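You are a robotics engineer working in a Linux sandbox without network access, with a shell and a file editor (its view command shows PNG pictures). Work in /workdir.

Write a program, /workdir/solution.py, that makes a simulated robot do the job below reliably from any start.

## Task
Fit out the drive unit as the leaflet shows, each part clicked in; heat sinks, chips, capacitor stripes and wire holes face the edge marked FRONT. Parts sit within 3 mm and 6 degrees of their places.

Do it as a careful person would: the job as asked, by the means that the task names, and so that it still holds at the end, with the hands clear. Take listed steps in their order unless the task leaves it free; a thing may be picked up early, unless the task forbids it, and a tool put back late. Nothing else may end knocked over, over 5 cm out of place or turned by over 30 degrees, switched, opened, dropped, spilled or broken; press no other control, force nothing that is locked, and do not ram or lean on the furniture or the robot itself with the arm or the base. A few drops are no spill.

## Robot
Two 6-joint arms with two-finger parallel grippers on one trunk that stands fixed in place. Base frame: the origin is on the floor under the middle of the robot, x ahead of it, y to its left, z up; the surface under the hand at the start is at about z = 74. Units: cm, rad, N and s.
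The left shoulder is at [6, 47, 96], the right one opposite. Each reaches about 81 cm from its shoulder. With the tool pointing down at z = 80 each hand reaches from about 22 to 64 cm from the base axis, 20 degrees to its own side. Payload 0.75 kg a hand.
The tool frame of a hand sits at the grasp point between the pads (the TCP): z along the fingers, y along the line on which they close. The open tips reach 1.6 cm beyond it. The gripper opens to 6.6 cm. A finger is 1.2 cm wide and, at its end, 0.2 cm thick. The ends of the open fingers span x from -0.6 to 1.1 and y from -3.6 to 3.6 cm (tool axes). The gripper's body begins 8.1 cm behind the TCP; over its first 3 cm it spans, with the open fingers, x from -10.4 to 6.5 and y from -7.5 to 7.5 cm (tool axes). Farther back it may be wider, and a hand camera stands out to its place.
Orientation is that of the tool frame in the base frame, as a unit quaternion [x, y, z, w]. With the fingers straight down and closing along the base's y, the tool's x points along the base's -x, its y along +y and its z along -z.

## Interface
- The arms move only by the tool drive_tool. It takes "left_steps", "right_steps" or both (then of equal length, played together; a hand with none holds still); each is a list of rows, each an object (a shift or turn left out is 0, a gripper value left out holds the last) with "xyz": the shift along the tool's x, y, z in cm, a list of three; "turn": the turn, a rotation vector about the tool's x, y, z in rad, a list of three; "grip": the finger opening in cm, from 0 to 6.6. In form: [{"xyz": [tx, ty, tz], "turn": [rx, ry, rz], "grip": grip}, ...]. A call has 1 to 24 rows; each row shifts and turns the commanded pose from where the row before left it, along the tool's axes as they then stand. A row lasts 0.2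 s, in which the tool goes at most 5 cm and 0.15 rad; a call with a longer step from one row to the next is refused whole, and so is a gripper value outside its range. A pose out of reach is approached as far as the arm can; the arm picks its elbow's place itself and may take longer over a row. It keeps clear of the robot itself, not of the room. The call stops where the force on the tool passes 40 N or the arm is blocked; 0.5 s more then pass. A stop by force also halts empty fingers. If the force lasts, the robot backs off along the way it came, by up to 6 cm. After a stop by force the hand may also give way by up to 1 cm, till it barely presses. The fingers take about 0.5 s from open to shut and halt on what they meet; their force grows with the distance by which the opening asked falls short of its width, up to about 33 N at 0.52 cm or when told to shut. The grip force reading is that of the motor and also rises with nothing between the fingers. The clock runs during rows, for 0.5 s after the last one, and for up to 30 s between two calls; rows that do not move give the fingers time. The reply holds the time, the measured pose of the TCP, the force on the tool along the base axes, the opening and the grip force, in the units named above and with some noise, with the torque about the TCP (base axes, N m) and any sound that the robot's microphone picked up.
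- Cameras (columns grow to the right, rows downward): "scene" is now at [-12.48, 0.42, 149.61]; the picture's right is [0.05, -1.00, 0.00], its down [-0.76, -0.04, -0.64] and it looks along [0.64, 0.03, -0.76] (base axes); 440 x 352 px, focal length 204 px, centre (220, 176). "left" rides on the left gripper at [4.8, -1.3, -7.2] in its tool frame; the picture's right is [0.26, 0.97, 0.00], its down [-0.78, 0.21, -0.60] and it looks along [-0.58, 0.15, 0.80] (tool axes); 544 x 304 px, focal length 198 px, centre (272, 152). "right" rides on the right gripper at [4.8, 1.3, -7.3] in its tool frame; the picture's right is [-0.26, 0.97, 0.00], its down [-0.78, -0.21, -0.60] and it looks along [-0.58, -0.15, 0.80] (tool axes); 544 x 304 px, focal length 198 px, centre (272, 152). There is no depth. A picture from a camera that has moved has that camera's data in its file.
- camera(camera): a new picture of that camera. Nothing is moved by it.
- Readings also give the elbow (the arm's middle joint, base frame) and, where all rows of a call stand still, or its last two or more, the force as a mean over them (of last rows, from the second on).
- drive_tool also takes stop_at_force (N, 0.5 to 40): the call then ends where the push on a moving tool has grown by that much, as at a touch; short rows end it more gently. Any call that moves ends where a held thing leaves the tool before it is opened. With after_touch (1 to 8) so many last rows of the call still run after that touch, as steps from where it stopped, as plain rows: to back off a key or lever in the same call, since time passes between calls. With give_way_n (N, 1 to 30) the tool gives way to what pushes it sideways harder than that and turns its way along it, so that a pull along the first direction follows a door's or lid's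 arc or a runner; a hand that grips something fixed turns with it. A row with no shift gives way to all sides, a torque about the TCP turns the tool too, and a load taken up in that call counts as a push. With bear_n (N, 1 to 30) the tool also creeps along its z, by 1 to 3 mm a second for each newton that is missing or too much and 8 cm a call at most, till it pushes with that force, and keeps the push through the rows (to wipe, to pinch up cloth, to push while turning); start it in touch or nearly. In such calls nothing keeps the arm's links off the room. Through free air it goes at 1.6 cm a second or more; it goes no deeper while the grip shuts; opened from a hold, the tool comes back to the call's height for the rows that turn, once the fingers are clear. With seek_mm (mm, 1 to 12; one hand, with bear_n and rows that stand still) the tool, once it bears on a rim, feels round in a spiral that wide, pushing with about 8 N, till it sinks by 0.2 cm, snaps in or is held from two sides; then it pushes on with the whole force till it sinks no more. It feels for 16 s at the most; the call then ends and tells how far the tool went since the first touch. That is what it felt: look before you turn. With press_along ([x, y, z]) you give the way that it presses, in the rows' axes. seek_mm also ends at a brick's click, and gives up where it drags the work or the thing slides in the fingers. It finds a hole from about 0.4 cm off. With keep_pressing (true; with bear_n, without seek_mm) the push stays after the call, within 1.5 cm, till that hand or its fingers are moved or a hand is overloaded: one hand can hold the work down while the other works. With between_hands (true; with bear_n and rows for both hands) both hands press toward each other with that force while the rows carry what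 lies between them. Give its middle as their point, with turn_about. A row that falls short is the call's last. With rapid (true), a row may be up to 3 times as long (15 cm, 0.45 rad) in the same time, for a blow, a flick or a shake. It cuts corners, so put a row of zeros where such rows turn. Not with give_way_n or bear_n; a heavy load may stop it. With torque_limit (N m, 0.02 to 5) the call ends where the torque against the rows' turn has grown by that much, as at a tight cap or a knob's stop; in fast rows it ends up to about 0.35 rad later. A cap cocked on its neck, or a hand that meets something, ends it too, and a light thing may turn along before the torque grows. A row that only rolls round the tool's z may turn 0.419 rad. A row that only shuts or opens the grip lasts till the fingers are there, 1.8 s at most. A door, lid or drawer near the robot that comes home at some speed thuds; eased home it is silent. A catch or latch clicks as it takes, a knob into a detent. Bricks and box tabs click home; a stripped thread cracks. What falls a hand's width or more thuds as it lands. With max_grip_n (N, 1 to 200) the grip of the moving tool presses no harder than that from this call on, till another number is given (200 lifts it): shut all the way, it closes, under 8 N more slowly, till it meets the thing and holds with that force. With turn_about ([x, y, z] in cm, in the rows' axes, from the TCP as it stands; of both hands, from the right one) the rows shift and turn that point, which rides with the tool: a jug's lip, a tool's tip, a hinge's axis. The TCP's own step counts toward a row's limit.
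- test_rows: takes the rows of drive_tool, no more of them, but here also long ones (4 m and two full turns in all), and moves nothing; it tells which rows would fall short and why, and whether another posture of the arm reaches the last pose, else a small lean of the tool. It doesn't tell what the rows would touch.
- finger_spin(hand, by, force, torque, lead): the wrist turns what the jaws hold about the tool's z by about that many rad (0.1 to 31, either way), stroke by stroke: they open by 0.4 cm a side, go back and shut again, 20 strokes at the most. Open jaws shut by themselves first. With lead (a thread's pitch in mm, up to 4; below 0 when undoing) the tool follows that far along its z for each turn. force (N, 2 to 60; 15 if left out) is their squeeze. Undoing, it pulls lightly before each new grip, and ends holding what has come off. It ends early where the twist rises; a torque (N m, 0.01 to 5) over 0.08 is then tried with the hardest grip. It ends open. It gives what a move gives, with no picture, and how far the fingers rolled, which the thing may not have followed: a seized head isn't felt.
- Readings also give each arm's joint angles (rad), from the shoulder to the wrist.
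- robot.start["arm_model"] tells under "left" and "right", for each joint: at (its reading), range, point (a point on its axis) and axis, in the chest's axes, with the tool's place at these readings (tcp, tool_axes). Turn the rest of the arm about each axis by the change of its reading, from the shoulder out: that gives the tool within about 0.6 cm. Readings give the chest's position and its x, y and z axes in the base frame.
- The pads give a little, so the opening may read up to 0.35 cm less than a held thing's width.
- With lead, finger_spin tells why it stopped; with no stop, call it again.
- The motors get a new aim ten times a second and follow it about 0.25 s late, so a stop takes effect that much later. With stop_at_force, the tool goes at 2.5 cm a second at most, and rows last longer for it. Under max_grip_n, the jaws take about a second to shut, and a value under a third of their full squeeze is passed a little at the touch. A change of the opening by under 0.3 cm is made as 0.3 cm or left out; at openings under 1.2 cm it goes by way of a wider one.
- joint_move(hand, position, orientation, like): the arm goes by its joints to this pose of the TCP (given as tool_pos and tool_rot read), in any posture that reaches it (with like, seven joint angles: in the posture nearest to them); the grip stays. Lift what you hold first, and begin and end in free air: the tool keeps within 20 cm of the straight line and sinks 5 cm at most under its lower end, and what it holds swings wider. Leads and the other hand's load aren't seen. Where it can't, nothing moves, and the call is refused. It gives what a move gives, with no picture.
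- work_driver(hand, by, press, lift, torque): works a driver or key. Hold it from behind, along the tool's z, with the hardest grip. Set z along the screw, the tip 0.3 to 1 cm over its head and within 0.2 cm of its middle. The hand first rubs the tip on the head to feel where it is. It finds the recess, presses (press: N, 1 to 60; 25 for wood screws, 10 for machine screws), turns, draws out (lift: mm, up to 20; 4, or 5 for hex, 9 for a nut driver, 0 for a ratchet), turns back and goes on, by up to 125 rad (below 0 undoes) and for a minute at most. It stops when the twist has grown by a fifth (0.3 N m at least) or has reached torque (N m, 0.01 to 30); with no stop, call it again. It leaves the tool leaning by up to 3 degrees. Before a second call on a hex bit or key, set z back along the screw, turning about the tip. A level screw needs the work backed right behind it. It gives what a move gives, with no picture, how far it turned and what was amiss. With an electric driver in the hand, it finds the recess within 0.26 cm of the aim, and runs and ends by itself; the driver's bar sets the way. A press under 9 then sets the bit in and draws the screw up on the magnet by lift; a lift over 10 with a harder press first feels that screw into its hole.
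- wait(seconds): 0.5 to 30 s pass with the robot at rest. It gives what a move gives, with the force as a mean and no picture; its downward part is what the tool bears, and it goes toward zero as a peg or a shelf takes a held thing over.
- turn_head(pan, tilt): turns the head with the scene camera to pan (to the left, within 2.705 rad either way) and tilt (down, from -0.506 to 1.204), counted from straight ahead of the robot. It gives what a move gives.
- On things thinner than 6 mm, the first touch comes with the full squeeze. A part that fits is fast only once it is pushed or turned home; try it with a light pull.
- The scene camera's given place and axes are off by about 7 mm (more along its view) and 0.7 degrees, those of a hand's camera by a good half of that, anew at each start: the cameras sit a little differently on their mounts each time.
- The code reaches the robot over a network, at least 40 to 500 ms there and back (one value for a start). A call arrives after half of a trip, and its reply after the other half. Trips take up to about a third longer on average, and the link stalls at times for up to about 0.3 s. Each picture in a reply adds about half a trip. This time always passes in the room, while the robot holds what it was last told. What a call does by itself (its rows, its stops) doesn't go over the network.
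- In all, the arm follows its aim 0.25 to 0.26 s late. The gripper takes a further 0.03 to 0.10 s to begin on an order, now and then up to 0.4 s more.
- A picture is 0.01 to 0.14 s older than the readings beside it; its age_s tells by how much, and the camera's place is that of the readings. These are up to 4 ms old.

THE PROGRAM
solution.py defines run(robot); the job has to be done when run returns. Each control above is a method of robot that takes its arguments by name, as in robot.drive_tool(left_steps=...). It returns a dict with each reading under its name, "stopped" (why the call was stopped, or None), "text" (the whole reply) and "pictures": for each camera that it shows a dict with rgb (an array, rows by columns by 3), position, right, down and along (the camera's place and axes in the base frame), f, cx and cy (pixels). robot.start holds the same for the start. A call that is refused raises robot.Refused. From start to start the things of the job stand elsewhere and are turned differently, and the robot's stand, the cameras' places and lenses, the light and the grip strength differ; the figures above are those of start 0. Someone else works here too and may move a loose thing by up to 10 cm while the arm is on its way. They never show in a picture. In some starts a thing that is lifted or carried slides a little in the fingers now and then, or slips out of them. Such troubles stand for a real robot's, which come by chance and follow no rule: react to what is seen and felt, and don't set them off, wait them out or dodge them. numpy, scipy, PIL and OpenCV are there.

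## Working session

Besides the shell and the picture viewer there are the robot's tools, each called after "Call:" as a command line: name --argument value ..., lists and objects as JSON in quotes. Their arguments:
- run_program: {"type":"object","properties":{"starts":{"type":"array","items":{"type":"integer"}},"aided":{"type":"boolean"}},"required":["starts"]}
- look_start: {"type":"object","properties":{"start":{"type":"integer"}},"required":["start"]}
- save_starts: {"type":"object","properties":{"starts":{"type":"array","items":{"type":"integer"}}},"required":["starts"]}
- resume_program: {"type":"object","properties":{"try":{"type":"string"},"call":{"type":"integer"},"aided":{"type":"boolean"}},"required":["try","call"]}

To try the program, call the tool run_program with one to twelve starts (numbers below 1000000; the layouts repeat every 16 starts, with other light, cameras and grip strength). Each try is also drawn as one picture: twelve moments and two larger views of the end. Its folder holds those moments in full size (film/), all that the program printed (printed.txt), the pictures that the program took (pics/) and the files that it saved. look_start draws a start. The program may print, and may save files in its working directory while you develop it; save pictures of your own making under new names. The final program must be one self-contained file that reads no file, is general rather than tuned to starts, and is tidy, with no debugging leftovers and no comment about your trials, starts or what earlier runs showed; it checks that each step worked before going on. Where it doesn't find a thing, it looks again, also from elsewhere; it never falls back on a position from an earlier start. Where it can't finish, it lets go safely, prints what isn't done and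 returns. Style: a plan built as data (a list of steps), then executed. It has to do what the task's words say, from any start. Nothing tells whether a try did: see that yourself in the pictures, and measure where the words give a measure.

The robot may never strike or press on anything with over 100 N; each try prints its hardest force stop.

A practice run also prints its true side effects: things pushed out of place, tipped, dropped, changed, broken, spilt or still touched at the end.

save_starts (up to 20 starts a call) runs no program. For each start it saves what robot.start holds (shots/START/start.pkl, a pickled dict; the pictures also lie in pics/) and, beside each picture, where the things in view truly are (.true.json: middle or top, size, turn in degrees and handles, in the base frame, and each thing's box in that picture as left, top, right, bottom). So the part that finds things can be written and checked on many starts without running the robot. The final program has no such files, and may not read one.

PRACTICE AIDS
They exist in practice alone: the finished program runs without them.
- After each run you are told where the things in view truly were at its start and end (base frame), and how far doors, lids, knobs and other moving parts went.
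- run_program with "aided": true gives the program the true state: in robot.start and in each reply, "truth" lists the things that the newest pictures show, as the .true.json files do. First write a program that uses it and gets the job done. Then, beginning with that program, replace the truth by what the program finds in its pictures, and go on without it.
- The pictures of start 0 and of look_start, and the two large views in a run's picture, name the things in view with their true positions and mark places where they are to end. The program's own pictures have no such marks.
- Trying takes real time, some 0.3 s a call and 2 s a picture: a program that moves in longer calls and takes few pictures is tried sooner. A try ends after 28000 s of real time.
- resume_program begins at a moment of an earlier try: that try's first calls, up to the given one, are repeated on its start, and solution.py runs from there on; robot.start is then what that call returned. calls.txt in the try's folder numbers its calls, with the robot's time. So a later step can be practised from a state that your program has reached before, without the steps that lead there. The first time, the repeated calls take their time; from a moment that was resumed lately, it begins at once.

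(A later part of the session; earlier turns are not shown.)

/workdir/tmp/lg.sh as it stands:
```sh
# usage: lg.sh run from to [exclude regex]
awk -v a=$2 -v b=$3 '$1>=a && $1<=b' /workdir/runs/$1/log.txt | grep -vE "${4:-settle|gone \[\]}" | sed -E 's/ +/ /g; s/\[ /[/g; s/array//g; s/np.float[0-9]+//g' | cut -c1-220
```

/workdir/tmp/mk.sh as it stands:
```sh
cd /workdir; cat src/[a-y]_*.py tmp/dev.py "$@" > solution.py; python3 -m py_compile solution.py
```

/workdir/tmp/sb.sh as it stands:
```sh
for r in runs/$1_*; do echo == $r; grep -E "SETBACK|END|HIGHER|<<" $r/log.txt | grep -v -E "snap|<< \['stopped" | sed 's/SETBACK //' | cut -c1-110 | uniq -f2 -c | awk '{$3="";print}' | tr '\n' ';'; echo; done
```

```bash
cd /workdir && sh tmp/mk.sh && rm -rf /tmp/src_022 && cp -r src /tmp/src_022 && df -h /workdir | tail -1 && du -sh runs
```

```text
/dev/vda        252G   12G   71G  14% /
9.0G	runs
```

Call:
run_program --starts '[64,65,66,67,68,69,70,71,72,73,74,75]' --aided true

```text
start 64: the program ran to its end; ended at 1570 s after 950 calls; force stops 1, the hardest at 40 N; side effects: none; picture: runs/022_start64/film.png
truly, at the start (base frame, cm): drive unit middle [45.5, -5.2, 76.0], turned 83.0 degrees; power card middle [47.5, 32.0, 77.0], turned -90.0 degrees; power card middle [47.5, 25.0, 77.0], turned -90.0 degrees; power card middle [47.5, 18.0, 77.0], turned -90.0 degrees; control card middle [42.0, 22.0, 77.0], turned -90.0 degrees; relay middle [60.1, 22.6, 75.8], turned -44.0 degrees; relay middle [46.0, 44.2, 75.8], turned 81.0 degrees; capacitor middle [43.1, -25.4, 76.0], turned 152.0 degrees; capacitor middle [31.8, -43.5, 76.0], turned 93.0 degrees; choke middle [39.8, -44.5, 75.2], turned 73.0 degrees; choke middle [47.1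, -43.6, 75.2], turned 61.0 degrees; blue fuse middle [24.3, 34.8, 74.4], turned -80.0 degrees; red fuse middle [38.7, 35.4, 75.7], turned 0.0 degrees; yellow fuse middle [60.5, 38.0, 74.4], turned -38.0 degrees; three-way terminal block middle [30.9, -14.5, 75.3], turned -171.0 degrees; five-way terminal block middle [61.1, -36.0, 75.3], turned 155.0 degrees
truly, at the end (base frame, cm): drive unit middle [45.4, -5.4, 76.0], turned 83.0 degrees; power card middle [38.6, -7.9, 79.3], turned 83.0 degrees; power card middle [37.9, -14.5, 79.3], turned 84.0 degrees; power card middle [39.4, -1.5, 79.2], turned 83.0 degrees; control card middle [39.8, 5.5, 79.3], turned 83.0 degrees; relay middle [43.3, -6.5, 78.4], turned 83.0 degrees; relay middle [42.7, -11.3, 78.5], turned -96.0 degrees; relay middle [42.2, -16.1, 78.4], turned -97.0 degrees; capacitor middle [43.8, -0.6, 78.7], turned 84.0 degrees; capacitor middle [44.5, 5.1, 78.7], turned 79.0 degrees; choke middle [48.6, -1.2, 77.9], turned -7.0 degrees; choke middle [49.2, 4.6, 77.9], turned -96.0 degrees; blue fuse middle [46.8, -16.6, 78.3], turned 84.0 degrees; red fuse middle [47.4, -11.8, 78.3], turned 83.0 degrees; yellow fuse middle [48.0, -7.1, 78.3], turned -96.0 degrees; three-way terminal block middle [51.5, -17.0, 78.0], turned 83.0 degrees
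All parts are clicked in.

start 65: the program ran to its end; ended at 1261 s after 759 calls; force stops 0; side effects: none; picture: runs/022_start65/film.png
truly, at the start (base frame, cm): drive unit middle [43.0, -2.7, 76.0], turned 3.0 degrees; power card middle [47.5, 32.0, 77.0], turned -90.0 degrees; power card middle [47.5, 25.0, 77.0], turned -90.0 degrees; power card middle [47.5, 18.0, 77.0], turned -90.0 degrees; control card middle [42.0, 22.0, 77.0], turned -90.0 degrees; relay middle [57.1, 20.9, 75.8], turned 76.0 degrees; relay middle [24.1, -2.4, 75.8], turned -76.0 degrees; relay middle [60.4, 16.2, 75.8], turned -83.0 degrees; capacitor middle [54.9, -20.5, 76.0], turned -159.0 degrees; capacitor middle [54.9, -30.5, 76.0], turned 100.0 degrees; choke middle [27.9, -17.0, 75.2], turned 44.0 degrees; choke middle [27.6, -33.1, 75.2], turned 169.0 degrees; blue fuse middle [53.2, 15.5, 74.4], turned 99.0 degrees; red fuse middle [24.0, 42.8, 74.4], turned -87.0 degrees; yellow fuse middle [40.5, 12.5, 74.5], turned 2.0 degrees; three-way terminal block middle [32.7, -32.1, 75.3], turned -137.0 degrees
truly, at the end (base frame, cm): drive unit middle [42.9, -2.7, 76.0], turned 3.0 degrees; power card middle [39.2, 3.6, 79.3], turned 3.0 degrees; power card middle [32.6, 3.3, 79.2], turned 3.0 degrees; relay middle [31.9, -1.3, 78.5], turned 3.0 degrees; relay middle [36.6, -1.0, 78.4], turned -178.0 degrees; relay middle [41.4, -0.8, 78.5], turned -177.0 degrees; capacitor middle [53.1, 0.0, 78.7], turned 1.0 degrees; capacitor middle [47.3, -0.3, 78.7], turned 2.0 degrees; choke middle [53.4, -4.8, 77.9], turned -86.0 degrees; choke middle [47.6, -5.1, 77.9], turned -87.0 degrees; blue fuse middle [32.1, -6.0, 78.3], turned 3.0 degrees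; red fuse middle [36.9, -5.7, 78.3], turned -177.0 degrees; yellow fuse middle [41.7, -5.5, 78.3], turned 3.0 degrees; three-way terminal block middle [32.5, -10.7, 78.0], turned 3.0 degrees; five-way terminal block middle [39.3, -10.3, 78.0], turned 3.0 degrees; two-way terminal block middle [45.8, -10.0, 78.0], turned 3.0 degrees
All parts are clicked in.

start 66: the program ran to its end; ended at 1094 s after 787 calls; force stops 0; side effects: none; picture: runs/022_start66/film.png
truly, at the start (base frame, cm): drive unit middle [49.1, -5.0, 76.0], turned -90.0 degrees; power card middle [57.5, 32.0, 77.0], turned -90.0 degrees; power card middle [57.5, 25.0, 77.0], turned -90.0 degrees; power card middle [57.5, 18.0, 77.0], turned -90.0 degrees; control card middle [52.0, 22.0, 77.0], turned -90.0 degrees; relay middle [71.4, 17.4, 75.8], turned 91.0 degrees; relay middle [76.5, 28.6, 75.8], turned -70.0 degrees; relay middle [35.8, 14.5, 74.9], turned -175.0 degrees; capacitor middle [59.3, -22.5, 76.0], turned -161.0 degrees; capacitor middle [49.0, -23.9, 76.0], turned -56.0 degrees; choke middle [48.0, -38.2, 75.2], turned -149.0 degrees; choke middle [58.4, -36.5, 75.2], turned -146.0 degrees; blue fuse middle [31.8, 30.7, 74.4], turned 59.0 degrees; red fuse middle [29.7, 3.4, 74.4], turned 102.0 degrees; yellow fuse middle [48.3, 43.0, 74.4], turned -34.0 degrees; three-way terminal block middle [64.0, -19.4, 75.3], turned -162.0 degrees
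truly, at the end (base frame, cm): drive unit middle [49.0, -5.0, 76.0], turned -90.0 degrees; power card middle [55.5, -1.6, 79.3], turned -89.0 degrees; power card middle [55.5, -8.2, 79.2], turned -91.0 degrees; power card middle [55.5, 5.0, 79.3], turned -89.0 degrees; control card middle [55.9, -15.0, 79.3], turned -89.0 degrees; relay middle [51.0, 1.2, 78.5], turned 89.0 degrees; relay middle [51.0, -3.6, 78.5], turned -91.0 degrees; relay middle [51.0, 6.0, 78.4], turned -89.0 degrees; capacitor middle [51.2, -15.3, 78.7], turned -90.0 degrees; capacitor middle [51.2, -9.5, 78.7], turned -87.0 degrees; choke middle [46.4, -9.5, 77.9], turned 179.0 degrees; choke middle [46.4, -15.3, 77.9], turned -180.0 degrees; blue fuse middle [46.3, 6.0, 78.3], turned 89.0 degrees; red fuse middle [46.3, 1.2, 78.3], turned -90.0 degrees; yellow fuse middle [46.3, -3.6, 78.3], turned 89.0 degrees; three-way terminal block middle [41.6, 5.8, 78.0], turned -90.0 degrees
All parts are clicked in.

start 67: the program ran to its end; ended at 1103 s after 728 calls; force stops 0; side effects: none; picture: runs/022_start67/film.png
truly, at the start (base frame, cm): drive unit middle [48.0, 2.0, 76.0], turned -4.0 degrees; power card middle [57.5, 32.0, 77.0], turned -90.0 degrees; power card middle [57.5, 25.0, 77.0], turned -90.0 degrees; power card middle [57.5, 18.0, 77.0], turned -90.0 degrees; control card middle [52.0, 22.0, 77.0], turned -90.0 degrees; relay middle [67.4, 38.7, 75.8], turned -154.0 degrees; relay middle [55.6, 38.8, 74.9], turned 141.0 degrees; relay middle [48.8, -12.2, 75.8], turned 28.0 degrees; capacitor middle [48.5, -21.7, 76.0], turned -79.0 degrees; capacitor middle [64.8, -28.2, 76.0], turned -121.0 degrees; choke middle [38.2, -33.0, 75.2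], turned -49.0 degrees; choke middle [48.5, -35.3, 75.2], turned 28.0 degrees; blue fuse middle [32.0, 21.7, 74.4], turned 124.0 degrees; red fuse middle [62.4, 20.5, 74.4], turned -142.0 degrees; yellow fuse middle [74.9, 31.4, 74.4], turned -31.0 degrees; three-way terminal block middle [54.0, -18.1, 75.3], turned 42.0 degrees
truly, at the end (base frame, cm): drive unit middle [50.7, 0.6, 76.0], turned -4.0 degrees; power card middle [47.8, 7.4, 79.3], turned -3.0 degrees; power card middle [41.2, 7.8, 79.3], turned -4.0 degrees; power card middle [54.3, 6.8, 79.2], turned -4.0 degrees; relay middle [44.7, 3.0, 78.5], turned 176.0 degrees; relay middle [49.5, 2.7, 78.4], turned -5.0 degrees; relay middle [39.9, 3.3, 78.4], turned -4.0 degrees; capacitor middle [55.4, 2.5, 78.7], turned -3.0 degrees; capacitor middle [29.3, 11.8, 75.3], turned -84.0 degrees; choke middle [38.2, -33.0, 75.2], turned -49.0 degrees; choke middle [48.5, -35.3, 75.2], turned 28.0 degrees; blue fuse middle [32.0, 21.7, 74.4], turned 124.0 degrees; red fuse middle [62.4, 20.5, 74.4], turned -142.0 degrees; yellow fuse middle [74.9, 31.4, 74.4], turned -31.0 degrees; three-way terminal block middle [54.0, -18.1, 75.3], turned 42.0 degrees; five-way terminal block middle [62.3, -17.1, 75.3], turned -119.0 degrees
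Not clicked in: capacitor, choke, choke, blue fuse, red fuse, yellow fuse, 3-way terminal block, 5-way terminal block, 2-way terminal block, 4-way terminal block

start 68: the program ran to its end; ended at 1501 s after 816 calls; force stops 0; side effects: none; picture: runs/022_start68/film.png
truly, at the start (base frame, cm): drive unit middle [47.6, -7.6, 76.0], turned -87.0 degrees; power card middle [57.5, 32.0, 77.0], turned -90.0 degrees; power card middle [57.5, 25.0, 77.0], turned -90.0 degrees; power card middle [57.5, 18.0, 77.0], turned -90.0 degrees; control card middle [52.0, 22.0, 77.0], turned -90.0 degrees; relay middle [33.4, 18.2, 75.8], turned 2.0 degrees; relay middle [45.9, 44.1, 75.8], turned 42.0 degrees; relay middle [65.0, 22.3, 75.8], turned -167.0 degrees; capacitor middle [51.8, -30.8, 76.0], turned 36.0 degrees; capacitor middle [57.2, -27.1, 76.0], turned -85.0 degrees; choke middle [62.2, -12.8, 75.2], turned -85.0 degrees; choke middle [61.9, -44.2, 75.2], turned 144.0 degrees; blue fuse middle [32.2, -1.6, 74.4], turned 109.0 degrees; red fuse middle [54.7, 11.7, 74.7], turned 65.0 degrees; three-way terminal block middle [71.6, -27.9, 75.3], turned -156.0 degrees; five-way terminal block middle [40.6, -34.4, 75.3], turned -46.0 degrees
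truly, at the end (base frame, cm): drive unit middle [47.6, -7.7, 76.0], turned -87.0 degrees; power card middle [53.9, -4.0, 79.3], turned -86.0 degrees; power card middle [53.5, 2.6, 79.3], turned -86.0 degrees; power card middle [54.2, -10.6, 79.3], turned -88.0 degrees; control card middle [54.9, -17.5, 79.2], turned -88.0 degrees; relay middle [49.0, 3.4, 78.4], turned -87.0 degrees; relay middle [49.2, -1.4, 78.4], turned 92.0 degrees; relay middle [49.5, -6.2, 78.5], turned 93.0 degrees; capacitor middle [50.3, -17.9, 78.7], turned -87.0 degrees; capacitor middle [50.0, -12.1, 78.7], turned -88.0 degrees; choke middle [45.5, -18.2, 77.9], turned -176.0 degrees; choke middle [45.2, -12.4, 77.9], turned 3.0 degrees; yellow fuse middle [44.8, -6.5, 78.3], turned -87.0 degrees; three-way terminal block middle [39.6, 2.7, 78.0], turned -87.0 degrees; five-way terminal block middle [40.0, -4.1, 78.0], turned -87.0 degrees; two-way terminal block middle [40.3, -10.6, 78.0], turned -87.0 degrees
All parts are clicked in.

start 69: the program ran to its end; ended at 1266 s after 897 calls; force stops 0; side effects: none; picture: runs/022_start69/film.png
truly, at the start (base frame, cm): drive unit middle [45.3, -4.8, 76.0], turned -90.0 degrees; power card middle [52.5, 32.0, 77.0], turned -90.0 degrees; power card middle [52.5, 25.0, 77.0], turned -90.0 degrees; power card middle [52.5, 18.0, 77.0], turned -90.0 degrees; control card middle [47.0, 22.0, 77.0], turned -90.0 degrees; relay middle [60.1, 12.5, 75.8], turned 99.0 degrees; relay middle [60.9, -8.3, 75.8], turned 100.0 degrees; relay middle [37.8, 11.4, 75.4], turned 1.0 degrees; capacitor middle [49.3, -25.3, 76.0], turned -153.0 degrees; capacitor middle [44.7, -44.5, 76.0], turned -95.0 degrees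; choke middle [27.2, -6.1, 75.2], turned -158.0 degrees; choke middle [41.7, -27.4, 75.2], turned 94.0 degrees; blue fuse middle [58.8, 22.5, 74.4], turned -7.0 degrees; yellow fuse middle [66.4, 26.5, 74.4], turned -20.0 degrees; three-way terminal block middle [53.3, -32.9, 75.3], turned 142.0 degrees; five-way terminal block middle [45.2, -35.8, 75.3], turned 95.0 degrees
truly, at the end (base frame, cm): drive unit middle [45.3, -4.8, 76.0], turned -90.0 degrees; power card middle [51.7, -8.0, 79.3], turned -91.0 degrees; power card middle [51.8, -1.4, 79.2], turned -90.0 degrees; power card middle [51.9, 5.2, 79.2], turned -90.0 degrees; control card middle [52.1, -14.8, 79.3], turned -90.0 degrees; relay middle [47.3, 6.2, 78.4], turned 90.0 degrees; relay middle [47.3, -3.4, 78.5], turned 90.0 degrees; relay middle [47.3, 1.4, 78.5], turned 88.0 degrees; capacitor middle [47.4, -9.3, 78.7], turned -87.0 degrees; capacitor middle [47.4, -15.1, 78.7], turned -90.0 degrees; choke middle [42.6, -15.0, 77.9], turned 90.0 degrees; choke middle [42.6, -9.2, 77.9], turned 0.0 degrees; red fuse middle [42.6, 1.5, 78.3], turned 88.0 degrees; yellow fuse middle [42.6, -3.4, 78.3], turned -90.0 degrees; three-way terminal block middle [37.9, 6.1, 78.0], turned -91.0 degrees; five-way terminal block middle [37.9, -0.7, 78.0], turned -90.0 degrees
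All parts are clicked in.

start 70: the program ran to its end; ended at 1652 s after 1045 calls; force stops 0; side effects: none; picture: runs/022_start70/film.png
truly, at the start (base frame, cm): drive unit middle [50.8, -2.8, 76.0], turned -165.0 degrees; power card middle [57.5, 32.0, 77.0], turned -90.0 degrees; power card middle [57.5, 25.0, 77.0], turned -90.0 degrees; power card middle [57.5, 18.0, 77.0], turned -90.0 degrees; control card middle [52.0, 22.0, 77.0], turned -90.0 degrees; relay middle [36.3, 33.9, 75.8], turned -149.0 degrees; relay middle [62.0, 33.9, 75.8], turned -131.0 degrees; relay middle [51.3, 38.9, 74.9], turned -107.0 degrees; capacitor middle [56.2, -30.4, 76.0], turned -76.0 degrees; capacitor middle [48.0, -38.3, 76.0], turned -96.0 degrees; choke middle [38.1, -21.2, 75.2], turned 52.0 degrees; choke middle [71.7, -31.2, 75.2], turned -82.0 degrees; blue fuse middle [29.0, 19.6, 74.4], turned -156.0 degrees; red fuse middle [71.4, 25.2, 74.4], turned 84.0 degrees; yellow fuse middle [66.3, 16.1, 74.4], turned -75.0 degrees; three-way terminal block middle [40.0, -27.6, 75.3], turned -131.0 degrees
truly, at the end (base frame, cm): drive unit middle [50.8, -2.8, 76.0], turned -165.0 degrees; power card middle [62.1, -6.6, 79.3], turned -165.0 degrees; power card middle [55.8, -8.4, 79.3], turned -165.0 degrees; power card middle [49.4, -10.0, 79.3], turned -164.0 degrees; control card middle [42.8, -12.0, 79.3], turned -166.0 degrees; relay middle [62.0, -2.0, 78.4], turned -165.0 degrees; relay middle [57.3, -3.2, 78.4], turned -164.0 degrees; relay middle [52.7, -4.4, 78.5], turned 15.0 degrees; capacitor middle [47.0, -6.1, 78.7], turned -164.0 degrees; capacitor middle [41.4, -7.6, 78.7], turned -166.0 degrees; choke middle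 [45.8, -1.5, 77.9], turned -165.0 degrees; choke middle [40.2, -3.0, 77.9], turned 15.0 degrees; yellow fuse middle [51.5, 0.2, 78.3], turned 16.0 degrees; three-way terminal block middle [59.4, 7.1, 78.0], turned -164.0 degrees; five-way terminal block middle [52.8, 5.3, 78.0], turned -165.0 degrees; two-way terminal block middle [46.5, 3.7, 78.0], turned -165.0 degrees
All parts are clicked in.

start 71: the program ran to its end; ended at 1058 s after 720 calls; force stops 0; side effects: none; picture: runs/022_start71/film.png
truly, at the start (base frame, cm): drive unit middle [29.7, -4.5, 76.0], turned -89.0 degrees; power card middle [42.5, 32.0, 77.0], turned -90.0 degrees; power card middle [42.5, 25.0, 77.0], turned -90.0 degrees; power card middle [42.5, 18.0, 77.0], turned -90.0 degrees; control card middle [37.0, 22.0, 77.0], turned -90.0 degrees; relay middle [57.8, 29.5, 75.8], turned 146.0 degrees; relay middle [51.9, 13.2, 75.8], turned -78.0 degrees; relay middle [34.2, 38.9, 74.9], turned 112.0 degrees; capacitor middle [37.3, -22.8, 76.0], turned 173.0 degrees; capacitor middle [40.2, -34.1, 76.0], turned 142.0 degrees; choke middle [46.1, -30.4, 75.2], turned 112.0 degrees; choke middle [46.5, -4.6, 75.2], turned 63.0 degrees; blue fuse middle [36.4, 45.4, 74.4], turned 102.0 degrees; red fuse middle [50.0, 25.3, 74.4], turned -114.0 degrees; yellow fuse middle [28.2, 12.9, 74.8], turned -83.0 degrees; three-way terminal block middle [43.0, -23.5, 75.3], turned 179.0 degrees
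truly, at the end (base frame, cm): drive unit middle [29.7, -4.5, 76.0], turned -89.0 degrees; power card middle [36.1, 5.6, 79.2], turned -89.0 degrees; power card middle [36.2, -1.0, 79.2], turned -89.0 degrees; power card middle [36.3, -7.5, 79.3], turned -88.0 degrees; control card middle [36.8, -14.5, 79.3], turned -88.0 degrees; relay middle [31.5, 6.6, 78.4], turned -89.0 degrees; relay middle [31.6, 1.8, 78.4], turned 91.0 degrees; relay middle [31.7, -3.0, 78.5], turned -89.0 degrees; capacitor middle [32.0, -8.9, 78.7], turned -88.0 degrees; capacitor middle [32.1, -14.7, 78.7], turned -88.0 degrees; choke middle [27.2, -9.0, 77.9], turned 1.0 degrees; choke middle [27.3, -14.8, 77.9], turned 1.0 degrees; red fuse middle [26.9, 1.7, 78.3], turned 92.0 degrees; yellow fuse middle [27.0, -3.1, 78.3], turned 91.0 degrees; three-way terminal block middle [22.2, 6.2, 78.0], turned -89.0 degrees; five-way terminal block middle [22.3, -0.6, 78.0], turned -89.0 degrees
All parts are clicked in.

start 72: the program ran to its end; ended at 1070 s after 781 calls; force stops 0; side effects: none; picture: runs/022_start72/film.png
truly, at the start (base frame, cm): drive unit middle [48.4, -9.9, 76.0], turned 2.0 degrees; power card middle [52.5, 32.0, 77.0], turned -90.0 degrees; power card middle [52.5, 25.0, 77.0], turned -90.0 degrees; power card middle [52.5, 18.0, 77.0], turned -90.0 degrees; control card middle [47.0, 22.0, 77.0], turned -90.0 degrees; relay middle [60.1, 9.2, 75.8], turned 55.0 degrees; relay middle [67.5, 31.7, 75.8], turned -20.0 degrees; relay middle [60.0, 14.9, 75.8], turned -163.0 degrees; capacitor middle [52.1, -29.0, 76.0], turned -139.0 degrees; capacitor middle [44.4, -32.5, 76.0], turned -93.0 degrees; choke middle [40.2, -24.3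, 75.2], turned 55.0 degrees; choke middle [67.6, -33.8, 75.2], turned 156.0 degrees; blue fuse middle [42.2, 6.2, 74.4], turned -161.0 degrees; red fuse middle [26.4, 16.0, 74.4], turned -142.0 degrees; yellow fuse middle [50.7, 6.0, 74.4], turned -71.0 degrees; three-way terminal block middle [26.1, -9.2, 75.3], turned 123.0 degrees
truly, at the end (base frame, cm): drive unit middle [48.4, -9.9, 76.0], turned 2.0 degrees; power card middle [51.3, -3.4, 79.3], turned 1.0 degrees; power card middle [44.7, -3.6, 79.3], turned 2.0 degrees; power card middle [38.1, -3.8, 79.3], turned 2.0 degrees; relay middle [42.1, -8.2, 78.5], turned 3.0 degrees; relay middle [46.9, -8.0, 78.4], turned -179.0 degrees; relay middle [37.3, -8.3, 78.4], turned -177.0 degrees; capacitor middle [52.8, -7.6, 78.7], turned 2.0 degrees; capacitor middle [58.6, -7.4, 78.7], turned 2.0 degrees; choke middle [52.9, -12.4, 77.9], turned -179.0 degrees; choke middle [58.7, -12.2, 77.9], turned -177.0 degrees; red fuse middle [42.3, -12.8, 78.3], turned 1.0 degrees; yellow fuse middle [47.0, -12.7, 78.3], turned 2.0 degrees; three-way terminal block middle [37.8, -17.7, 78.0], turned 2.0 degrees; five-way terminal block middle [44.6, -17.5, 78.0], turned 2.0 degrees; four-way terminal block middle [57.6, -17.0, 78.0], turned 2.0 degrees
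All parts are clicked in.

start 73: the program ran to its end; ended at 1337 s after 786 calls; force stops 0; side effects: none; picture: runs/022_start73/film.png
truly, at the start (base frame, cm): drive unit middle [54.0, 0.5, 76.0], turned -89.0 degrees; power card middle [52.5, 37.0, 77.0], turned -90.0 degrees; power card middle [52.5, 30.0, 77.0], turned -90.0 degrees; power card middle [52.5, 23.0, 77.0], turned -90.0 degrees; control card middle [47.0, 27.0, 77.0], turned -90.0 degrees; relay middle [68.8, 39.5, 75.8], turned 172.0 degrees; relay middle [35.8, 11.7, 75.8], turned -173.0 degrees; relay middle [43.6, 18.2, 76.2], turned 102.0 degrees; capacitor middle [34.3, -12.7, 76.0], turned -45.0 degrees; capacitor middle [56.7, -18.6, 76.0], turned -69.0 degrees; choke middle [57.4, -23.4, 75.2], turned 2.0 degrees; choke middle [26.9, -3.5, 75.2], turned -1.0 degrees; blue fuse middle [26.9, 10.2, 74.4], turned 130.0 degrees; red fuse middle [57.1, 24.9, 75.6], turned 0.0 degrees; yellow fuse middle [34.8, 2.4, 74.4], turned 129.0 degrees; three-way terminal block middle [29.9, -39.0, 75.3], turned -114.0 degrees
truly, at the end (base frame, cm): drive unit middle [54.0, 0.5, 76.0], turned -89.0 degrees; power card middle [60.5, -2.6, 79.2], turned -89.0 degrees; power card middle [60.4, 10.6, 79.3], turned -89.0 degrees; power card middle [60.5, 4.0, 79.3], turned -90.0 degrees; control card middle [60.9, -9.5, 79.3], turned -90.0 degrees; relay middle [56.0, 1.9, 78.5], turned 90.0 degrees; relay middle [55.9, 6.7, 78.4], turned 90.0 degrees; relay middle [55.9, 11.5, 78.4], turned -90.0 degrees; capacitor middle [56.3, -9.8, 78.7], turned -91.0 degrees; capacitor middle [56.2, -4.0, 78.7], turned -91.0 degrees; choke middle [51.5, -9.8, 77.9], turned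 1.0 degrees; choke middle [51.4, -4.0, 77.9], turned -179.0 degrees; blue fuse middle [51.2, 11.5, 78.3], turned 89.0 degrees; red fuse middle [51.2, 6.7, 78.3], turned -89.0 degrees; yellow fuse middle [51.3, 1.9, 78.3], turned 90.0 degrees; three-way terminal block middle [46.5, 11.2, 78.0], turned -90.0 degrees
All parts are clicked in.

start 74: the program ran to its end; ended at 1251 s after 833 calls; force stops 0; side effects: none; picture: runs/022_start74/film.png
truly, at the start (base frame, cm): drive unit middle [43.3, -4.8, 76.0], turned -108.0 degrees; power card middle [57.5, 32.0, 77.0], turned -90.0 degrees; power card middle [57.5, 25.0, 77.0], turned -90.0 degrees; power card middle [57.5, 18.0, 77.0], turned -90.0 degrees; control card middle [52.0, 22.0, 77.0], turned -90.0 degrees; relay middle [34.5, 42.4, 75.8], turned 84.0 degrees; relay middle [64.5, 23.6, 75.8], turned 78.0 degrees; relay middle [61.0, 8.8, 75.8], turned -180.0 degrees; capacitor middle [67.3, -22.7, 76.0], turned 110.0 degrees; capacitor middle [45.4, -36.4, 76.0], turned 76.0 degrees; choke middle [59.8, -26.7, 75.2], turned 56.0 degrees; choke middle [67.7, -31.1, 75.2], turned 43.0 degrees; blue fuse middle [30.1, 32.4, 74.4], turned -130.0 degrees; red fuse middle [32.3, 15.5, 74.4], turned -52.0 degrees; yellow fuse middle [65.4, 31.8, 74.4], turned 157.0 degrees; three-way terminal block middle [67.3, -15.2, 75.3], turned -180.0 degrees
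truly, at the end (base frame, cm): drive unit middle [43.3, -4.8, 76.0], turned -108.0 degrees; power card middle [52.5, 2.8, 79.2], turned -108.0 degrees; power card middle [50.5, -3.5, 79.3], turned -108.0 degrees; power card middle [48.5, -9.9, 79.3], turned -108.0 degrees; control card middle [46.8, -16.5, 79.3], turned -108.0 degrees; relay middle [48.5, 5.1, 78.5], turned -108.0 degrees; relay middle [47.1, 0.5, 78.5], turned 73.0 degrees; relay middle [45.6, -4.1, 78.5], turned 74.0 degrees; capacitor middle [42.3, -15.3, 78.7], turned -108.0 degrees; capacitor middle [44.1, -9.7, 78.7], turned -107.0 degrees; choke middle [39.5, -8.3, 77.9], turned -108.0 degrees; choke middle [37.7, -13.8, 77.9], turned -16.0 degrees; blue fuse middle [44.0, 6.5, 78.3], turned 72.0 degrees; red fuse middle [42.6, 2.0, 78.3], turned 71.0 degrees; yellow fuse middle [41.2, -2.6, 78.3], turned 71.0 degrees; three-way terminal block middle [39.5, 7.7, 78.0], turned -108.0 degrees
All parts are clicked in.

start 75: the program ran to its end; ended at 1213 s after 784 calls; force stops 0; side effects: none; picture: runs/022_start75/film.png
truly, at the start (base frame, cm): drive unit middle [46.2, -0.5, 76.0], turned 37.0 degrees; power card middle [52.5, 37.0, 77.0], turned -90.0 degrees; power card middle [52.5, 30.0, 77.0], turned -90.0 degrees; power card middle [52.5, 23.0, 77.0], turned -90.0 degrees; control card middle [47.0, 27.0, 77.0], turned -90.0 degrees; relay middle [58.3, 19.7, 75.8], turned -65.0 degrees; relay middle [62.9, 35.9, 75.8], turned 117.0 degrees; relay middle [25.6, 29.5, 75.8], turned 29.0 degrees; capacitor middle [42.4, -23.3, 76.0], turned 176.0 degrees; capacitor middle [49.8, -29.2, 76.0], turned -156.0 degrees; choke middle [53.8, -22.0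, 75.2], turned -72.0 degrees; choke middle [36.2, -20.9, 75.2], turned 47.0 degrees; blue fuse middle [36.1, 50.9, 74.4], turned 146.0 degrees; red fuse middle [56.8, 28.6, 74.4], turned 90.0 degrees; yellow fuse middle [55.4, 47.3, 74.4], turned -32.0 degrees; three-way terminal block middle [31.2, -32.0, 75.3], turned -121.0 degrees
truly, at the end (base frame, cm): drive unit middle [46.2, -0.5, 76.0], turned 37.0 degrees; power card middle [39.6, 2.7, 79.2], turned 37.0 degrees; power card middle [34.3, -1.3, 79.2], turned 37.0 degrees; power card middle [44.9, 6.5, 79.3], turned 37.0 degrees; control card middle [50.3, 11.0, 79.2], turned 36.0 degrees; relay middle [36.2, -5.5, 78.4], turned -143.0 degrees; relay middle [40.1, -2.6, 78.5], turned 37.0 degrees; relay middle [43.9, 0.2, 78.4], turned 37.0 degrees; capacitor middle [53.2, 7.4, 78.7], turned 36.0 degrees; capacitor middle [48.5, 3.9, 78.7], turned 36.0 degrees; choke middle [51.4, 0.1, 77.9], turned -143.0 degrees; choke middle [56.1, 3.5, 77.9], turned -52.0 degrees; yellow fuse middle [46.7, -3.6, 78.3], turned -143.0 degrees; three-way terminal block middle [42.0, -12.9, 78.0], turned 36.0 degrees; five-way terminal block middle [47.4, -8.9, 78.0], turned 37.0 degrees; four-way terminal block middle [57.9, -1.1, 78.0], turned 36.0 degrees
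All parts are clicked in.
```

```bash
cd /workdir; sh tmp/sb.sh 022
```

```text
== runs/022_start64
1 335  the relay may have slid;1 814  stopped in row 2 (right hand): the force on the tool passed its limit at 40 N (the readings are from;1 845  HIGHER 0.7 -0.31;1 950  END [] cpu 81.18;
== runs/022_start65
1 268  the relay may have slid;1 759  END [] cpu 63.12;
== runs/022_start66
1 171  the power card may have slid;1 261  HIGHER 0.0 -1.74;1 787  END [] cpu 81.31;
== runs/022_start67
10 374  the capacitor did not click in;1 728  END ['capacitor', 'choke', 'choke', 'blue fuse', 'red fuse', 'yellow fuse', '3-way terminal block', ';
== runs/022_start68
1 196  HIGHER 0.0 -1.57;1 452  the choke may have slid;1 584  the yellow fuse is not where it was;1 660  the 3-way terminal block may have slid;1 690  the 3-way terminal block did not click in;1 816  END [] cpu 82.15;
== runs/022_start69
1 229  HIGHER 0.0 -1.37;2 377  the relay may have slid;1 518  the choke did not click in;1 694  << ['heard: thud', 'stopped in row 7 (left hand): the held thing left the tool; the commanded pose;1 694  stopped in row 7 (left hand): the held thing left the tool; the commanded pose is now the measured one;1 839  the 2-way terminal block may have slid;1 897  END [] cpu 105.49;
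== runs/022_start70
1 1045  END [] cpu 94.37;
== runs/022_start71
1 445  the blue fuse may have slid;1 503  the red fuse may have slid;1 720  END [] cpu 91.77;
== runs/022_start72
2 57  the power card may have slid;1 122  the power card is not where it was;1 398  the capacitor may have slid;1 436  the choke may have slid;1 577  the red fuse may have slid;1 781  END [] cpu 81.51;
== runs/022_start73
1 234  HIGHER 0.0 -1.67;1 786  END [] cpu 62.36;
== runs/022_start74
1 244  HIGHER 0.0 -1.39;1 833  END [] cpu 100.15;
== runs/022_start75
1 360  << ['right hand out of reach, approached as far as the arm can: row 2 (row 2: joint 2 at its end (1;1 361  << ["stopped in row 2 (right hand): the force on the tool changed by as much as was asked; the comm;1 361  the right arm fell short;1 784  END [] cpu 73.53;
```

```bash
cd /workdir && sh tmp/lg.sh 022_start67 335 480 'settle|blob|gone|tray' | cut -c1-220 | head -120
```

```text
335 510 press [0.15 0.12 0.03] load 2.2 2.2 0.22
336 512 press [0.02 0.06 0.01] load 4.0 4.0 0.22
337 513 press [0. 0.04 -0.01] load 8.25 9.0 0.3
340 518 plan 1 6.42 pick 0.74 skew 0.0 left close[-0.9 -0.5 0. ] along[0.35 -0.61 -0.71] tip[0.2 -0.3 2.2]
343 526 wanted ('capacitor', 0.92, 2.7, ([0.06, 0.09, 0.01, 0.04, -0.2 , -2.3 ]), 1)
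343 526 cost 0.74 0.71 sunk -0.0
347 533 shut 2.34 2.49 [-0.01 0.03 0.08 -0.19 -0.03 0.39]
351 538 hold firm 0.81 1785 loose 0.81 1785 [-0. -0. -0. -0. 0.01 0.05]
351 538 move 1 5.95 0
353 542 hold firm 0.67 1960 loose 0.67 1940 [-0. 0. 0.01 -0.05 -0. 0.23]
353 542 board 0.74 31.98 [0.12 0.08 0.07 1.03 -0.58 -0. ]
356 546 hold firm 0.66 1780 loose 0.55 1499 [-0.08 0.3 0.17 3.49 0.92 -0.73]
356 546 board 0.73 6.0 [0.14 0.1 -0. 0.29 -0.22 0.26]
357 548 over [-0.09 -0.08 1.71 0.11 0.19 -0.06]
358 549 press [0.07 -0.08 1.56] load 0.48 0.6 0.22
359 550 press [0.12 -0.09 1.53] load 1.64 4.3 0.22
360 551 press [0.07 -0.03 1.5 ] load 2.85 3.8 0.22
361 552 press [0.1 0.06 1.46] load 3.99 8.3 0.22
362 553 press [0.05 0.1 1.45] load 5.33 7.2 0.22
363 554 press [-0.03 0.12 1.39] load 7.79 12.0 0.45
364 556 press [-0.06 0.09 1.38] load 10.62 12.6 0.45
365 557 press [-0.07 0.09 1.37] load 13.41 15.5 0.45
366 558 press [-0.06 0.13 1.33] load 16.0 16.4 0.45
367 559 press [-0.06 0.16 1.3 ] load 18.66 20.2 0.45
368 560 press [-0.05 0.16 1.29] load 21.39 24.3 0.45
369 561 press [-0.08 0.24 1.25] load 24.02 25.3 0.45
371 562 SEEN capacitor False [-0.13 0.09 1.37 0.84 -1.07 -1.82] lean 45.2 [('true', ([-0.04, -0.08, 1.5 ]), -2.0, 3)]
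374 568 SETBACK the capacitor did not click in
378 575 hold firm 0.8 1671 loose 0.8 1670 [0. -0. -0. -0. 0. -0.03]
378 575 hold firm 0.8 1671 loose 0.81 1667 [-0. -0. -0. -0. 0.01 -0.06]
378 575 INSPECTED [0.07 0.02 -0.04 0.07 -1.24 0.02]
378 575 move 1 6.99 0
380 583 hold firm 0.6 1905 loose 0.59 1900 [-0.01 -0.01 0. -0.08 0.09 -0.06]
380 583 board 0.73 29.28 [0.06 0.11 0.06 1.04 -0.42 -0.07]
382 586 hold firm 0.63 1905 loose 0.57 1764 [-0.05 0.21 0.11 2.56 0.69 -0.39]
382 586 board 0.73 2.17 [0.06 0.07 -0.02 0.12 -0.05 0.16]
383 588 over [-0.02 -0.14 1.73 0.08 -0.05 0.03]
384 589 press [-0.02 0.02 1.47] load 0.0 0.2 0.22
385 590 press [0. 0.02 1.4 ] load 0.99 2.4 0.22
386 591 press [0.12 -0.07 1.41] load 2.4 2.6 0.22
387 592 press [0.13 -0.1 1.37] load 3.57 5.1 0.22
388 593 press [0.16 -0. 1.33] load 4.73 8.3 0.22
389 594 press [0.15 0.05 1.33] load 6.56 8.8 0.3
390 596 press [0.13 0.18 1.27] load 9.04 10.0 0.45
391 597 press [0.14 0.17 1.28] load 11.94 12.4 0.45
392 598 press [0.14 0.21 1.25] load 14.59 16.9 0.45
393 599 press [0.12 0.28 1.23] load 17.36 17.4 0.45
394 600 press [0.2 0.38 1.15] load 19.69 21.0 0.45
395 601 press [0.21 0.37 1.15] load 22.53 23.2 0.45
396 602 press [0.2 0.42 1.13] load 25.25 27.8 0.45
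397 603 press [0.17 0.47 1.09] load 27.82 28.6 0.45
399 605 SEEN capacitor False [0.08 0.24 1.28 0.63 -1.35 -1.64] lean 45.42 [('true', ([0.06, 0.03, 1.4 ]), -2.0, 2)]
402 610 SETBACK the capacitor did not click in
406 617 hold firm 0.81 1671 loose 0.81 1671 [-0. -0. -0. 0.01 0. 0.03]
406 617 hold firm 0.81 1671 loose 0.81 1672 [-0. -0. -0. 0.01 0.02 -0.03]
406 617 INSPECTED [0.05 0.03 -0.03 0.15 -0.84 -0.22]
406 617 move 2 9.68 36
408 624 hold firm 0.81 1785 loose 0.82 1787 [0. -0. -0.01 0.01 0.03 -0.1 ]
410 628 press [0.02 -0.04 0.71] load 0.0 0.0 0.22
411 629 press [-0.02 -0.01 0.47] load 0.0 1.2 0.22
412 630 press [0.04 0.06 0.31] load 0.63 1.3 0.22
413 631 press [-0.01 0.1 0.17] load 0.1 0.1 0.22
414 632 press [0.13 0.04 0.04] load 1.11 1.5 0.22
415 634 press [-0.01 0.05 -0.18] load 0.3 0.3 0.22
416 635 press [-0.01 0.05 -0.19] load 2.64 4.7 0.22
417 636 press [0.02 0.03 -0.2 ] load 5.0 5.8 0.22
420 640 plan 1 6.56 pick 0.7 skew 0.0 left close[-0.9 -0.5 0. ] along[0.35 -0.61 -0.71] tip[0.2 -0.3 2.2]
422 642 board 0.59 13.11 [0.02 0.49 0.01 0.21 0.02 0.47]
422 642 wanted ('capacitor', 0.91, 2.2, ([0.2 , -0.05, -0.05, -0.05, 0.03, 1.9 ]), 1)
422 642 cost 0.7 0.7 sunk 0.05
426 649 shut 2.34 2.49 [-0.05 0.08 -0.03 0.41 -0.15 -0.06]
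429 653 hold firm 0.8 1745 loose 0.8 1742 [-0. -0. -0.01 0.02 0.04 -0.02]
429 653 move 1 5.79 0
431 657 hold firm 0.68 2014 loose 0.69 1983 [-0. 0. 0. 0.02 0.03 0.06]
431 657 board 0.74 24.07 [-0.02 0.14 0.03 0.98 -0.3 -0.27]
435 662 hold firm 0.66 1704 loose 0.64 1608 [-0.03 0.06 0.04 0.76 0.4 -0.44]
435 662 board 0.74 4.96 [0.07 0.06 0.01 0.48 -0.11 0.16]
436 665 over [-0.11 0.11 1.47 -0.02 0.24 -0.19]
437 666 press [-0.11 0.11 1.18] load 0.0 0.9 0.22
438 667 press [-0.02 0.04 1.21] load 0.0 -0.4 0.04
439 668 press [-0.05 -0.04 1.13] load 0.7 0.7 0.22
440 669 press [-0. -0.08 1.1 ] load 1.93 3.3 0.22
441 670 press [0.08 -0.07 1.07] load 3.11 6.1 0.22
442 671 press [0.09 -0.08 1.05] load 4.4 6.7 0.22
443 673 press [0.1 0.05 1. ] load 6.02 10.1 0.3
444 674 press [0.09 0.15 0.92] load 8.37 11.6 0.45
445 675 press [0.06 0.16 0.93] load 11.25 12.1 0.45
446 676 press [0.08 0.18 0.89] load 13.9 15.5 0.45
447 677 press [0.07 0.3 0.86] load 16.55 17.6 0.45
448 678 press [0.11 0.31 0.83] load 19.2 21.2 0.45
449 680 press [0.11 0.27 0.84] load 22.09 23.3 0.45
450 681 press [0.11 0.31 0.81] load 24.3 24.3 0.45
452 682 SEEN capacitor False [0.04 0.21 0.94 0.64 -1.13 -0.72] lean 44.97 [('true', ([0.06, 0.03, 1.1 ]), -1.0, 3)]
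455 687 SETBACK the capacitor did not click in
459 695 hold firm 0.8 1610 loose 0.81 1612 [0. 0. 0. 0. -0. 0.05]
459 695 hold firm 0.8 1610 loose 0.81 1614 [-0. 0. 0. -0.01 -0. 0.05]
459 695 INSPECTED [0.05 0.05 -0.01 0.36 -0.9 -0.06]
459 695 move 1 6.91 0
461 702 hold firm 0.63 1803 loose 0.64 1774 [-0. -0. -0. 0.02 0.03 -0.02]
461 702 board 0.73 26.38 [0.06 0.07 0.15 0.67 -0.34 -0.17]
463 705 hold firm 0.65 1728 loose 0.61 1633 [-0.03 0.11 0.06 1.34 0.34 -0.12]
463 705 board 0.74 2.35 [0.04 0.04 0. -0.1 0.05 0.17]
464 708 over [-0.02 -0.1 1.63 0.35 -0.12 -0.28]
465 709 press [0.05 0.02 1.24] load 0.0 -0.3 0.22
466 710 press [0.13 -0.02 1.18] load 1.0 2.6 0.22
467 711 press [0.11 -0.06 1.19] load 2.5 2.6 0.22
468 712 press [0.11 0.01 1.16] load 3.67 4.3 0.22
469 713 press [0.12 0.11 1.11] load 4.75 6.7 0.22
470 714 press [0.12 0.15 1.07] load 6.4 10.0 0.3
471 716 press [0.07 0.27 1.04] load 9.04 10.3 0.45
472 717 press [0.09 0.27 1.02] load 11.78 13.4 0.45
473 718 press [0.11 0.31 1. ] load 14.49 14.7 0.45
474 719 press [0.16 0.39 0.96] load 17.1 17.6 0.45
475 720 press [0.16 0.39 0.98] load 19.0 19.0 0.45
476 721 press [0.15 0.48 0.87] load 21.13 24.4 0.45
477 722 press [0.14 0.47 0.87] load 24.0 24.8 0.45
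478 724 press [0.16 0.53 0.83] load 26.59 28.9 0.45
479 725 press [0.17 0.57 0.83] load 29.43 31.0 0.45
```

```bash
cd /workdir && cat src/d_arm.py | sed -n 1,136p; grep -n "def hand_balls" -A28 src/e_room.py; grep -n "def boxes_of" -A14 src/e_room.py; python3 tmp/raw.py 022_start67 356,371,399,452
```

```text
# ---------------------------------------------------------------- the arms

UPPER_ARM, FOREARM, HAND = 30.594, 30.0, 20.0
OPEN = 6.6
DOWN = np.diag([-1.0, 1.0, -1.0])
# Waist, upper arm from the vertical, elbow bend, forearm roll, wrist pitch, wrist spin.
LOWEST = np.array([-2.0, -0.9, 0.36, -2.85, 0.25, -2.88])
HIGHEST = np.array([2.0, 1.385, 2.8, 2.85, 2.06, 2.88])
# How far each joint trails its command.
PLAY = np.array([0.0021, 0.016, 0.0065, 0.0025, 0.0025, 0.002])
# In N cm for each rad.
STIFFNESS = np.array([150, 275, 320, 130, 140, 50]) * 100.0
# Spreads of an arm's errors: six joint zeros, the place of its base, the seat of its gripper.
ARM_SPREADS = np.r_[0.012, 0.012, 0.015, 0.05, 0.05, 0.05, 0.6, 0.6, 0.6, 0.15, 0.1, 0.15, 0.006, 0.006, 0.006]


def turns(axis, angles):
    """Rotations about the x, y or z axis (0, 1, 2) for an array of angles."""
    i, j = (axis + 1) % 3, (axis + 2) % 3
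    out = np.zeros(np.shape(angles) + (3, 3))
    out[..., axis, axis] = 1
    out[..., i, i] = out[..., j, j] = np.cos(angles)
    out[..., j, i] = np.sin(angles)
    out[..., i, j] = -out[..., j, i]
    return out


def poses_of(places, rots):
    out = np.zeros(np.broadcast_shapes(np.shape(places)[:-1], np.shape(rots)[:-2]) + (4, 4))
    out[..., :3, :3], out[..., :3, 3], out[..., 3, 3] = rots, places, 1
    return out


def slack(joints):
    """How far the joints stay within their working ranges; below 0 they are outside."""
    return np.minimum(joints - LOWEST, HIGHEST - joints).min(-1)


class Arm:
    """One arm. Poses are true ones, except aim and reading, which are as the motors count."""

    def __init__(self, name, start):
        self.name, self.side = name, 1 if name == 'left' else -1
        self.shoulder = np.array([6.0, 47.0 * self.side, 96.0])
        self.errors = np.zeros(len(ARM_SPREADS))
        self.note(start)
        self.aim, self.strain = self.reading, np.zeros(6)
        along, right = np.array([-0.577, 0.153 * self.side, 0.8023]), np.array([0.2563 * self.side, 0.9666, 0])
        self.mount = pose_of((4.82, -1.28 * self.side, -7.25), rot_of(vector_of(np.c_[right, np.cross(along, right), along])))
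        self.part = self.hold = self.pinch = None

    def note(self, reply):
        turn = Rotation.from_quat(reply[f'{self.name}_tool_rot'])
        self.reading = pose_of(reply[f'{self.name}_tool_pos'], turn.as_matrix())
        self.gap, self.push = reply[f'{self.name}_finger_gap'], reply[f'{self.name}_contact_force'][2]

    def links(self, joints):
        """Elbow, wrist and tool pose for joint angles."""
        waist, upper, bend, roll, pitch, spin = np.moveaxis(joints, -1, 0)
        base = turns(2, waist)
        fore = base @ turns(1, upper + bend)
        rot = fore @ turns(2, roll) @ turns(1, pitch) @ turns(2, spin)
        elbow = self.shoulder + UPPER_ARM * (base @ turns(1, upper))[..., 2]
        wrist = elbow + FOREARM * fore[..., 2]
        return elbow, wrist, poses_of(wrist + HAND * rot[..., 2], rot)

    def angles(self, poses):
        """Joint angles of a faultless arm for tool poses; out of reach, the elbow is straight."""
        wrist = poses[..., :3, 3] - HAND * poses[..., :3, 2] - self.shoulder
        span = norm(wrist, axis=-1)
        waist = np.arctan2(wrist[..., 1], wrist[..., 0])
        bend = np.arccos(np.clip((span ** 2 - UPPER_ARM ** 2 - FOREARM ** 2) / (2 * UPPER_ARM * FOREARM), -1, 1))
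        upper = np.arccos(wrist[..., 2] / span) - np.arctan2(FOREARM * np.sin(bend), UPPER_ARM + FOREARM * np.cos(bend))
        rest = np.swapaxes(turns(2, waist) @ turns(1, upper + bend), -1, -2) @ poses[..., :3, :3]
        return np.stack([waist, upper, bend, np.arctan2(rest[..., 1, 2], rest[..., 0, 2]),
                         np.arccos(rest[..., 2, 2].clip(-1, 1)), np.arctan2(rest[..., 2, 1], -rest[..., 2, 0])], -1)

    def joints_for(self, poses):
        """True joint angles for true tool poses."""
        return self.angles(pose_of(-self.errors[6:9]) @ poses @ inverse(stepped(np.eye(4), self.errors[9:])))

    def counted(self, joints):
        """The pose that the motors count at true joint angles."""
        return self.links(joints - self.errors[:6])[2]

    def truly(self, reading, errors=None):
        errors = self.errors if errors is None else errors
        return stepped(shifted(self.links(self.angles(reading) + errors[:6])[2], errors[6:9]), errors[9:])

    @property
    def pose(self):
        return self.truly(self.reading)

    @property
    def joints(self):
        return self.angles(self.reading) + self.errors[:6]

    @property
    def lead(self):
        """How far the joints are commanded ahead of their readings, beyond their play."""
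        return self.angles(self.aim) - self.angles(self.reading) - self.strain

    def slopes(self, point):
        """How a point of the hand moves with each joint."""
        places = self.links(self.joints + 1e-4 * np.eye(7, 6, -1))[2][:, :3] @ np.r_[point, 1]
        return (places[1:] - places[0]).T / 1e-4

    def change_for(self, point, shift):
        """Joint changes that shift a point of the hand a little and spare the joints with much friction."""
        slopes = self.slopes(point)[:len(shift)]
        shares = slopes * (1, len(shift) - 2, 0, 0.3, 1, 0)
        return np.linalg.solve(shares @ slopes.T + 2 * np.eye(len(shift)), shift) @ shares

    def fingers(self, view, mount=None):
        quads = carry(inverse(self.mount if mount is None else mount), hand_shape(self.gap).quads)
        return (view.draw(quads)[0] > 0).astype('f')

    def find_mount(self, views):
        """Finds where the camera sits on the gripper from the outline of the fingers in several views."""
        images = [blur(view.rgb.astype('f'), 0.6) for view in views]
        lit = [(a.max(2) > 125) | ((a.max(2) - a.min(2) > 24) & (a.max(2) > 80)) for a in images]
        dark = cv2.morphologyEx((np.mean(lit, 0) < 0.2).astype('f'), cv2.MORPH_OPEN, np.ones((3, 3)))
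        weights = np.zeros((views[0].height // 2, views[0].width // 2), 'f')
        weights[:120] = shrink(grow(self.fingers(views[0]), 16), 2)[:120]
        weights[:, 70:200] *= 2.5
        prior, step = 3 / np.repeat((0.3, 0.005), 3) ** 2, np.zeros(6)
        for sigma in (6, 6, 4, 3, 2, 2, 1.2, 1.2, 1.2):
            drawn, *others = (blur(shrink(self.fingers(views[0], stepped(self.mount, step + d)), 2), sigma).ravel()
                              for d in np.eye(7, 6, -1) * np.repeat((0.04, 0.004), 3))
            slopes = (np.array(others) - drawn) / np.repeat((0.04, 0.004), 3)[:, None]
            miss = blur(shrink(dark, 2), sigma).ravel() - drawn
            weighted = slopes * weights.ravel() / (1 + (miss / 0.3) ** 2)
            step += np.linalg.solve(weighted @ slopes.T + np.diag(prior), weighted @ miss - prior * step)
        self.mount = stepped(self.mount, step)


78:def hand_balls(side, gaps, which=np.s_[:]):
79-    balls, opening = shut_hand(side)
80-    return balls[which] + np.asarray(gaps)[..., None, None] * opening[which]
81-
82-
83-def part_balls(shape):
84-    grid = np.array(list(itertools.product(*np.linspace(shape.low, shape.high, 3).T)))
85-    return np.c_[grid, np.zeros(len(grid))]
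86-
87-
88-def link_balls(arm, joints):
89-    elbow, wrist, _ = arm.links(joints)
90-    middles = [arm.shoulder + (elbow - arm.shoulder) * t for t in (0.6, 0.8)]
91-    middles = np.stack(middles + [elbow + (wrist - elbow) * t for t in np.linspace(0, 1, 7)], -2)
92-    return np.concatenate([middles, np.full(middles.shape[:-1] + (1,), 5.5)], -1)
93-
94-
95-def arm_balls(arm, joints, gap):
96-    """Balls that cover an arm, its gripper and what it holds."""
97-    balls = hand_balls(arm.side, gap)
98-    if arm.part:
99-        balls = np.vstack([balls, placed(arm.hold, part_balls(arm.part.shape))])
100-    return np.concatenate([placed(pose_of(arm.errors[6:9]) @ arm.links(joints)[2], balls), link_balls(arm, joints)], -2)
101-
102-
103-class Part:
104-    """A loose part with its pose and the information on that pose."""
105-
106-    def __init__(self, name, pose, info):
11:def boxes_of(kind, pose):
12-    low, high = kind.shape.low, kind.shape.high
13-    if kind.sort == 'card':
14-        return [box_of(pose, (low[0], -high[1], 0), high), box_of(pose, low + (0.6, 0, 1.9), high - (0.6, 0, 0.2))]
15-    return [box_of(pose, low, high)]
16-
17-
18-def quads_of(box):
19-    shape = Shape()
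20-    shape.box(0, 0, 2 * box.half[:2], -box.half[2], box.half[2], 'white')
21-    return carry(box.pose, shape.quads)
22-
23-
24-BENCH = box_of(np.eye(4), (-50, -150, 0), (150, 150, TABLE))
25-STAND = box_of(np.eye(4), (-40, -70, 60), (16.8, 70, 84))
```

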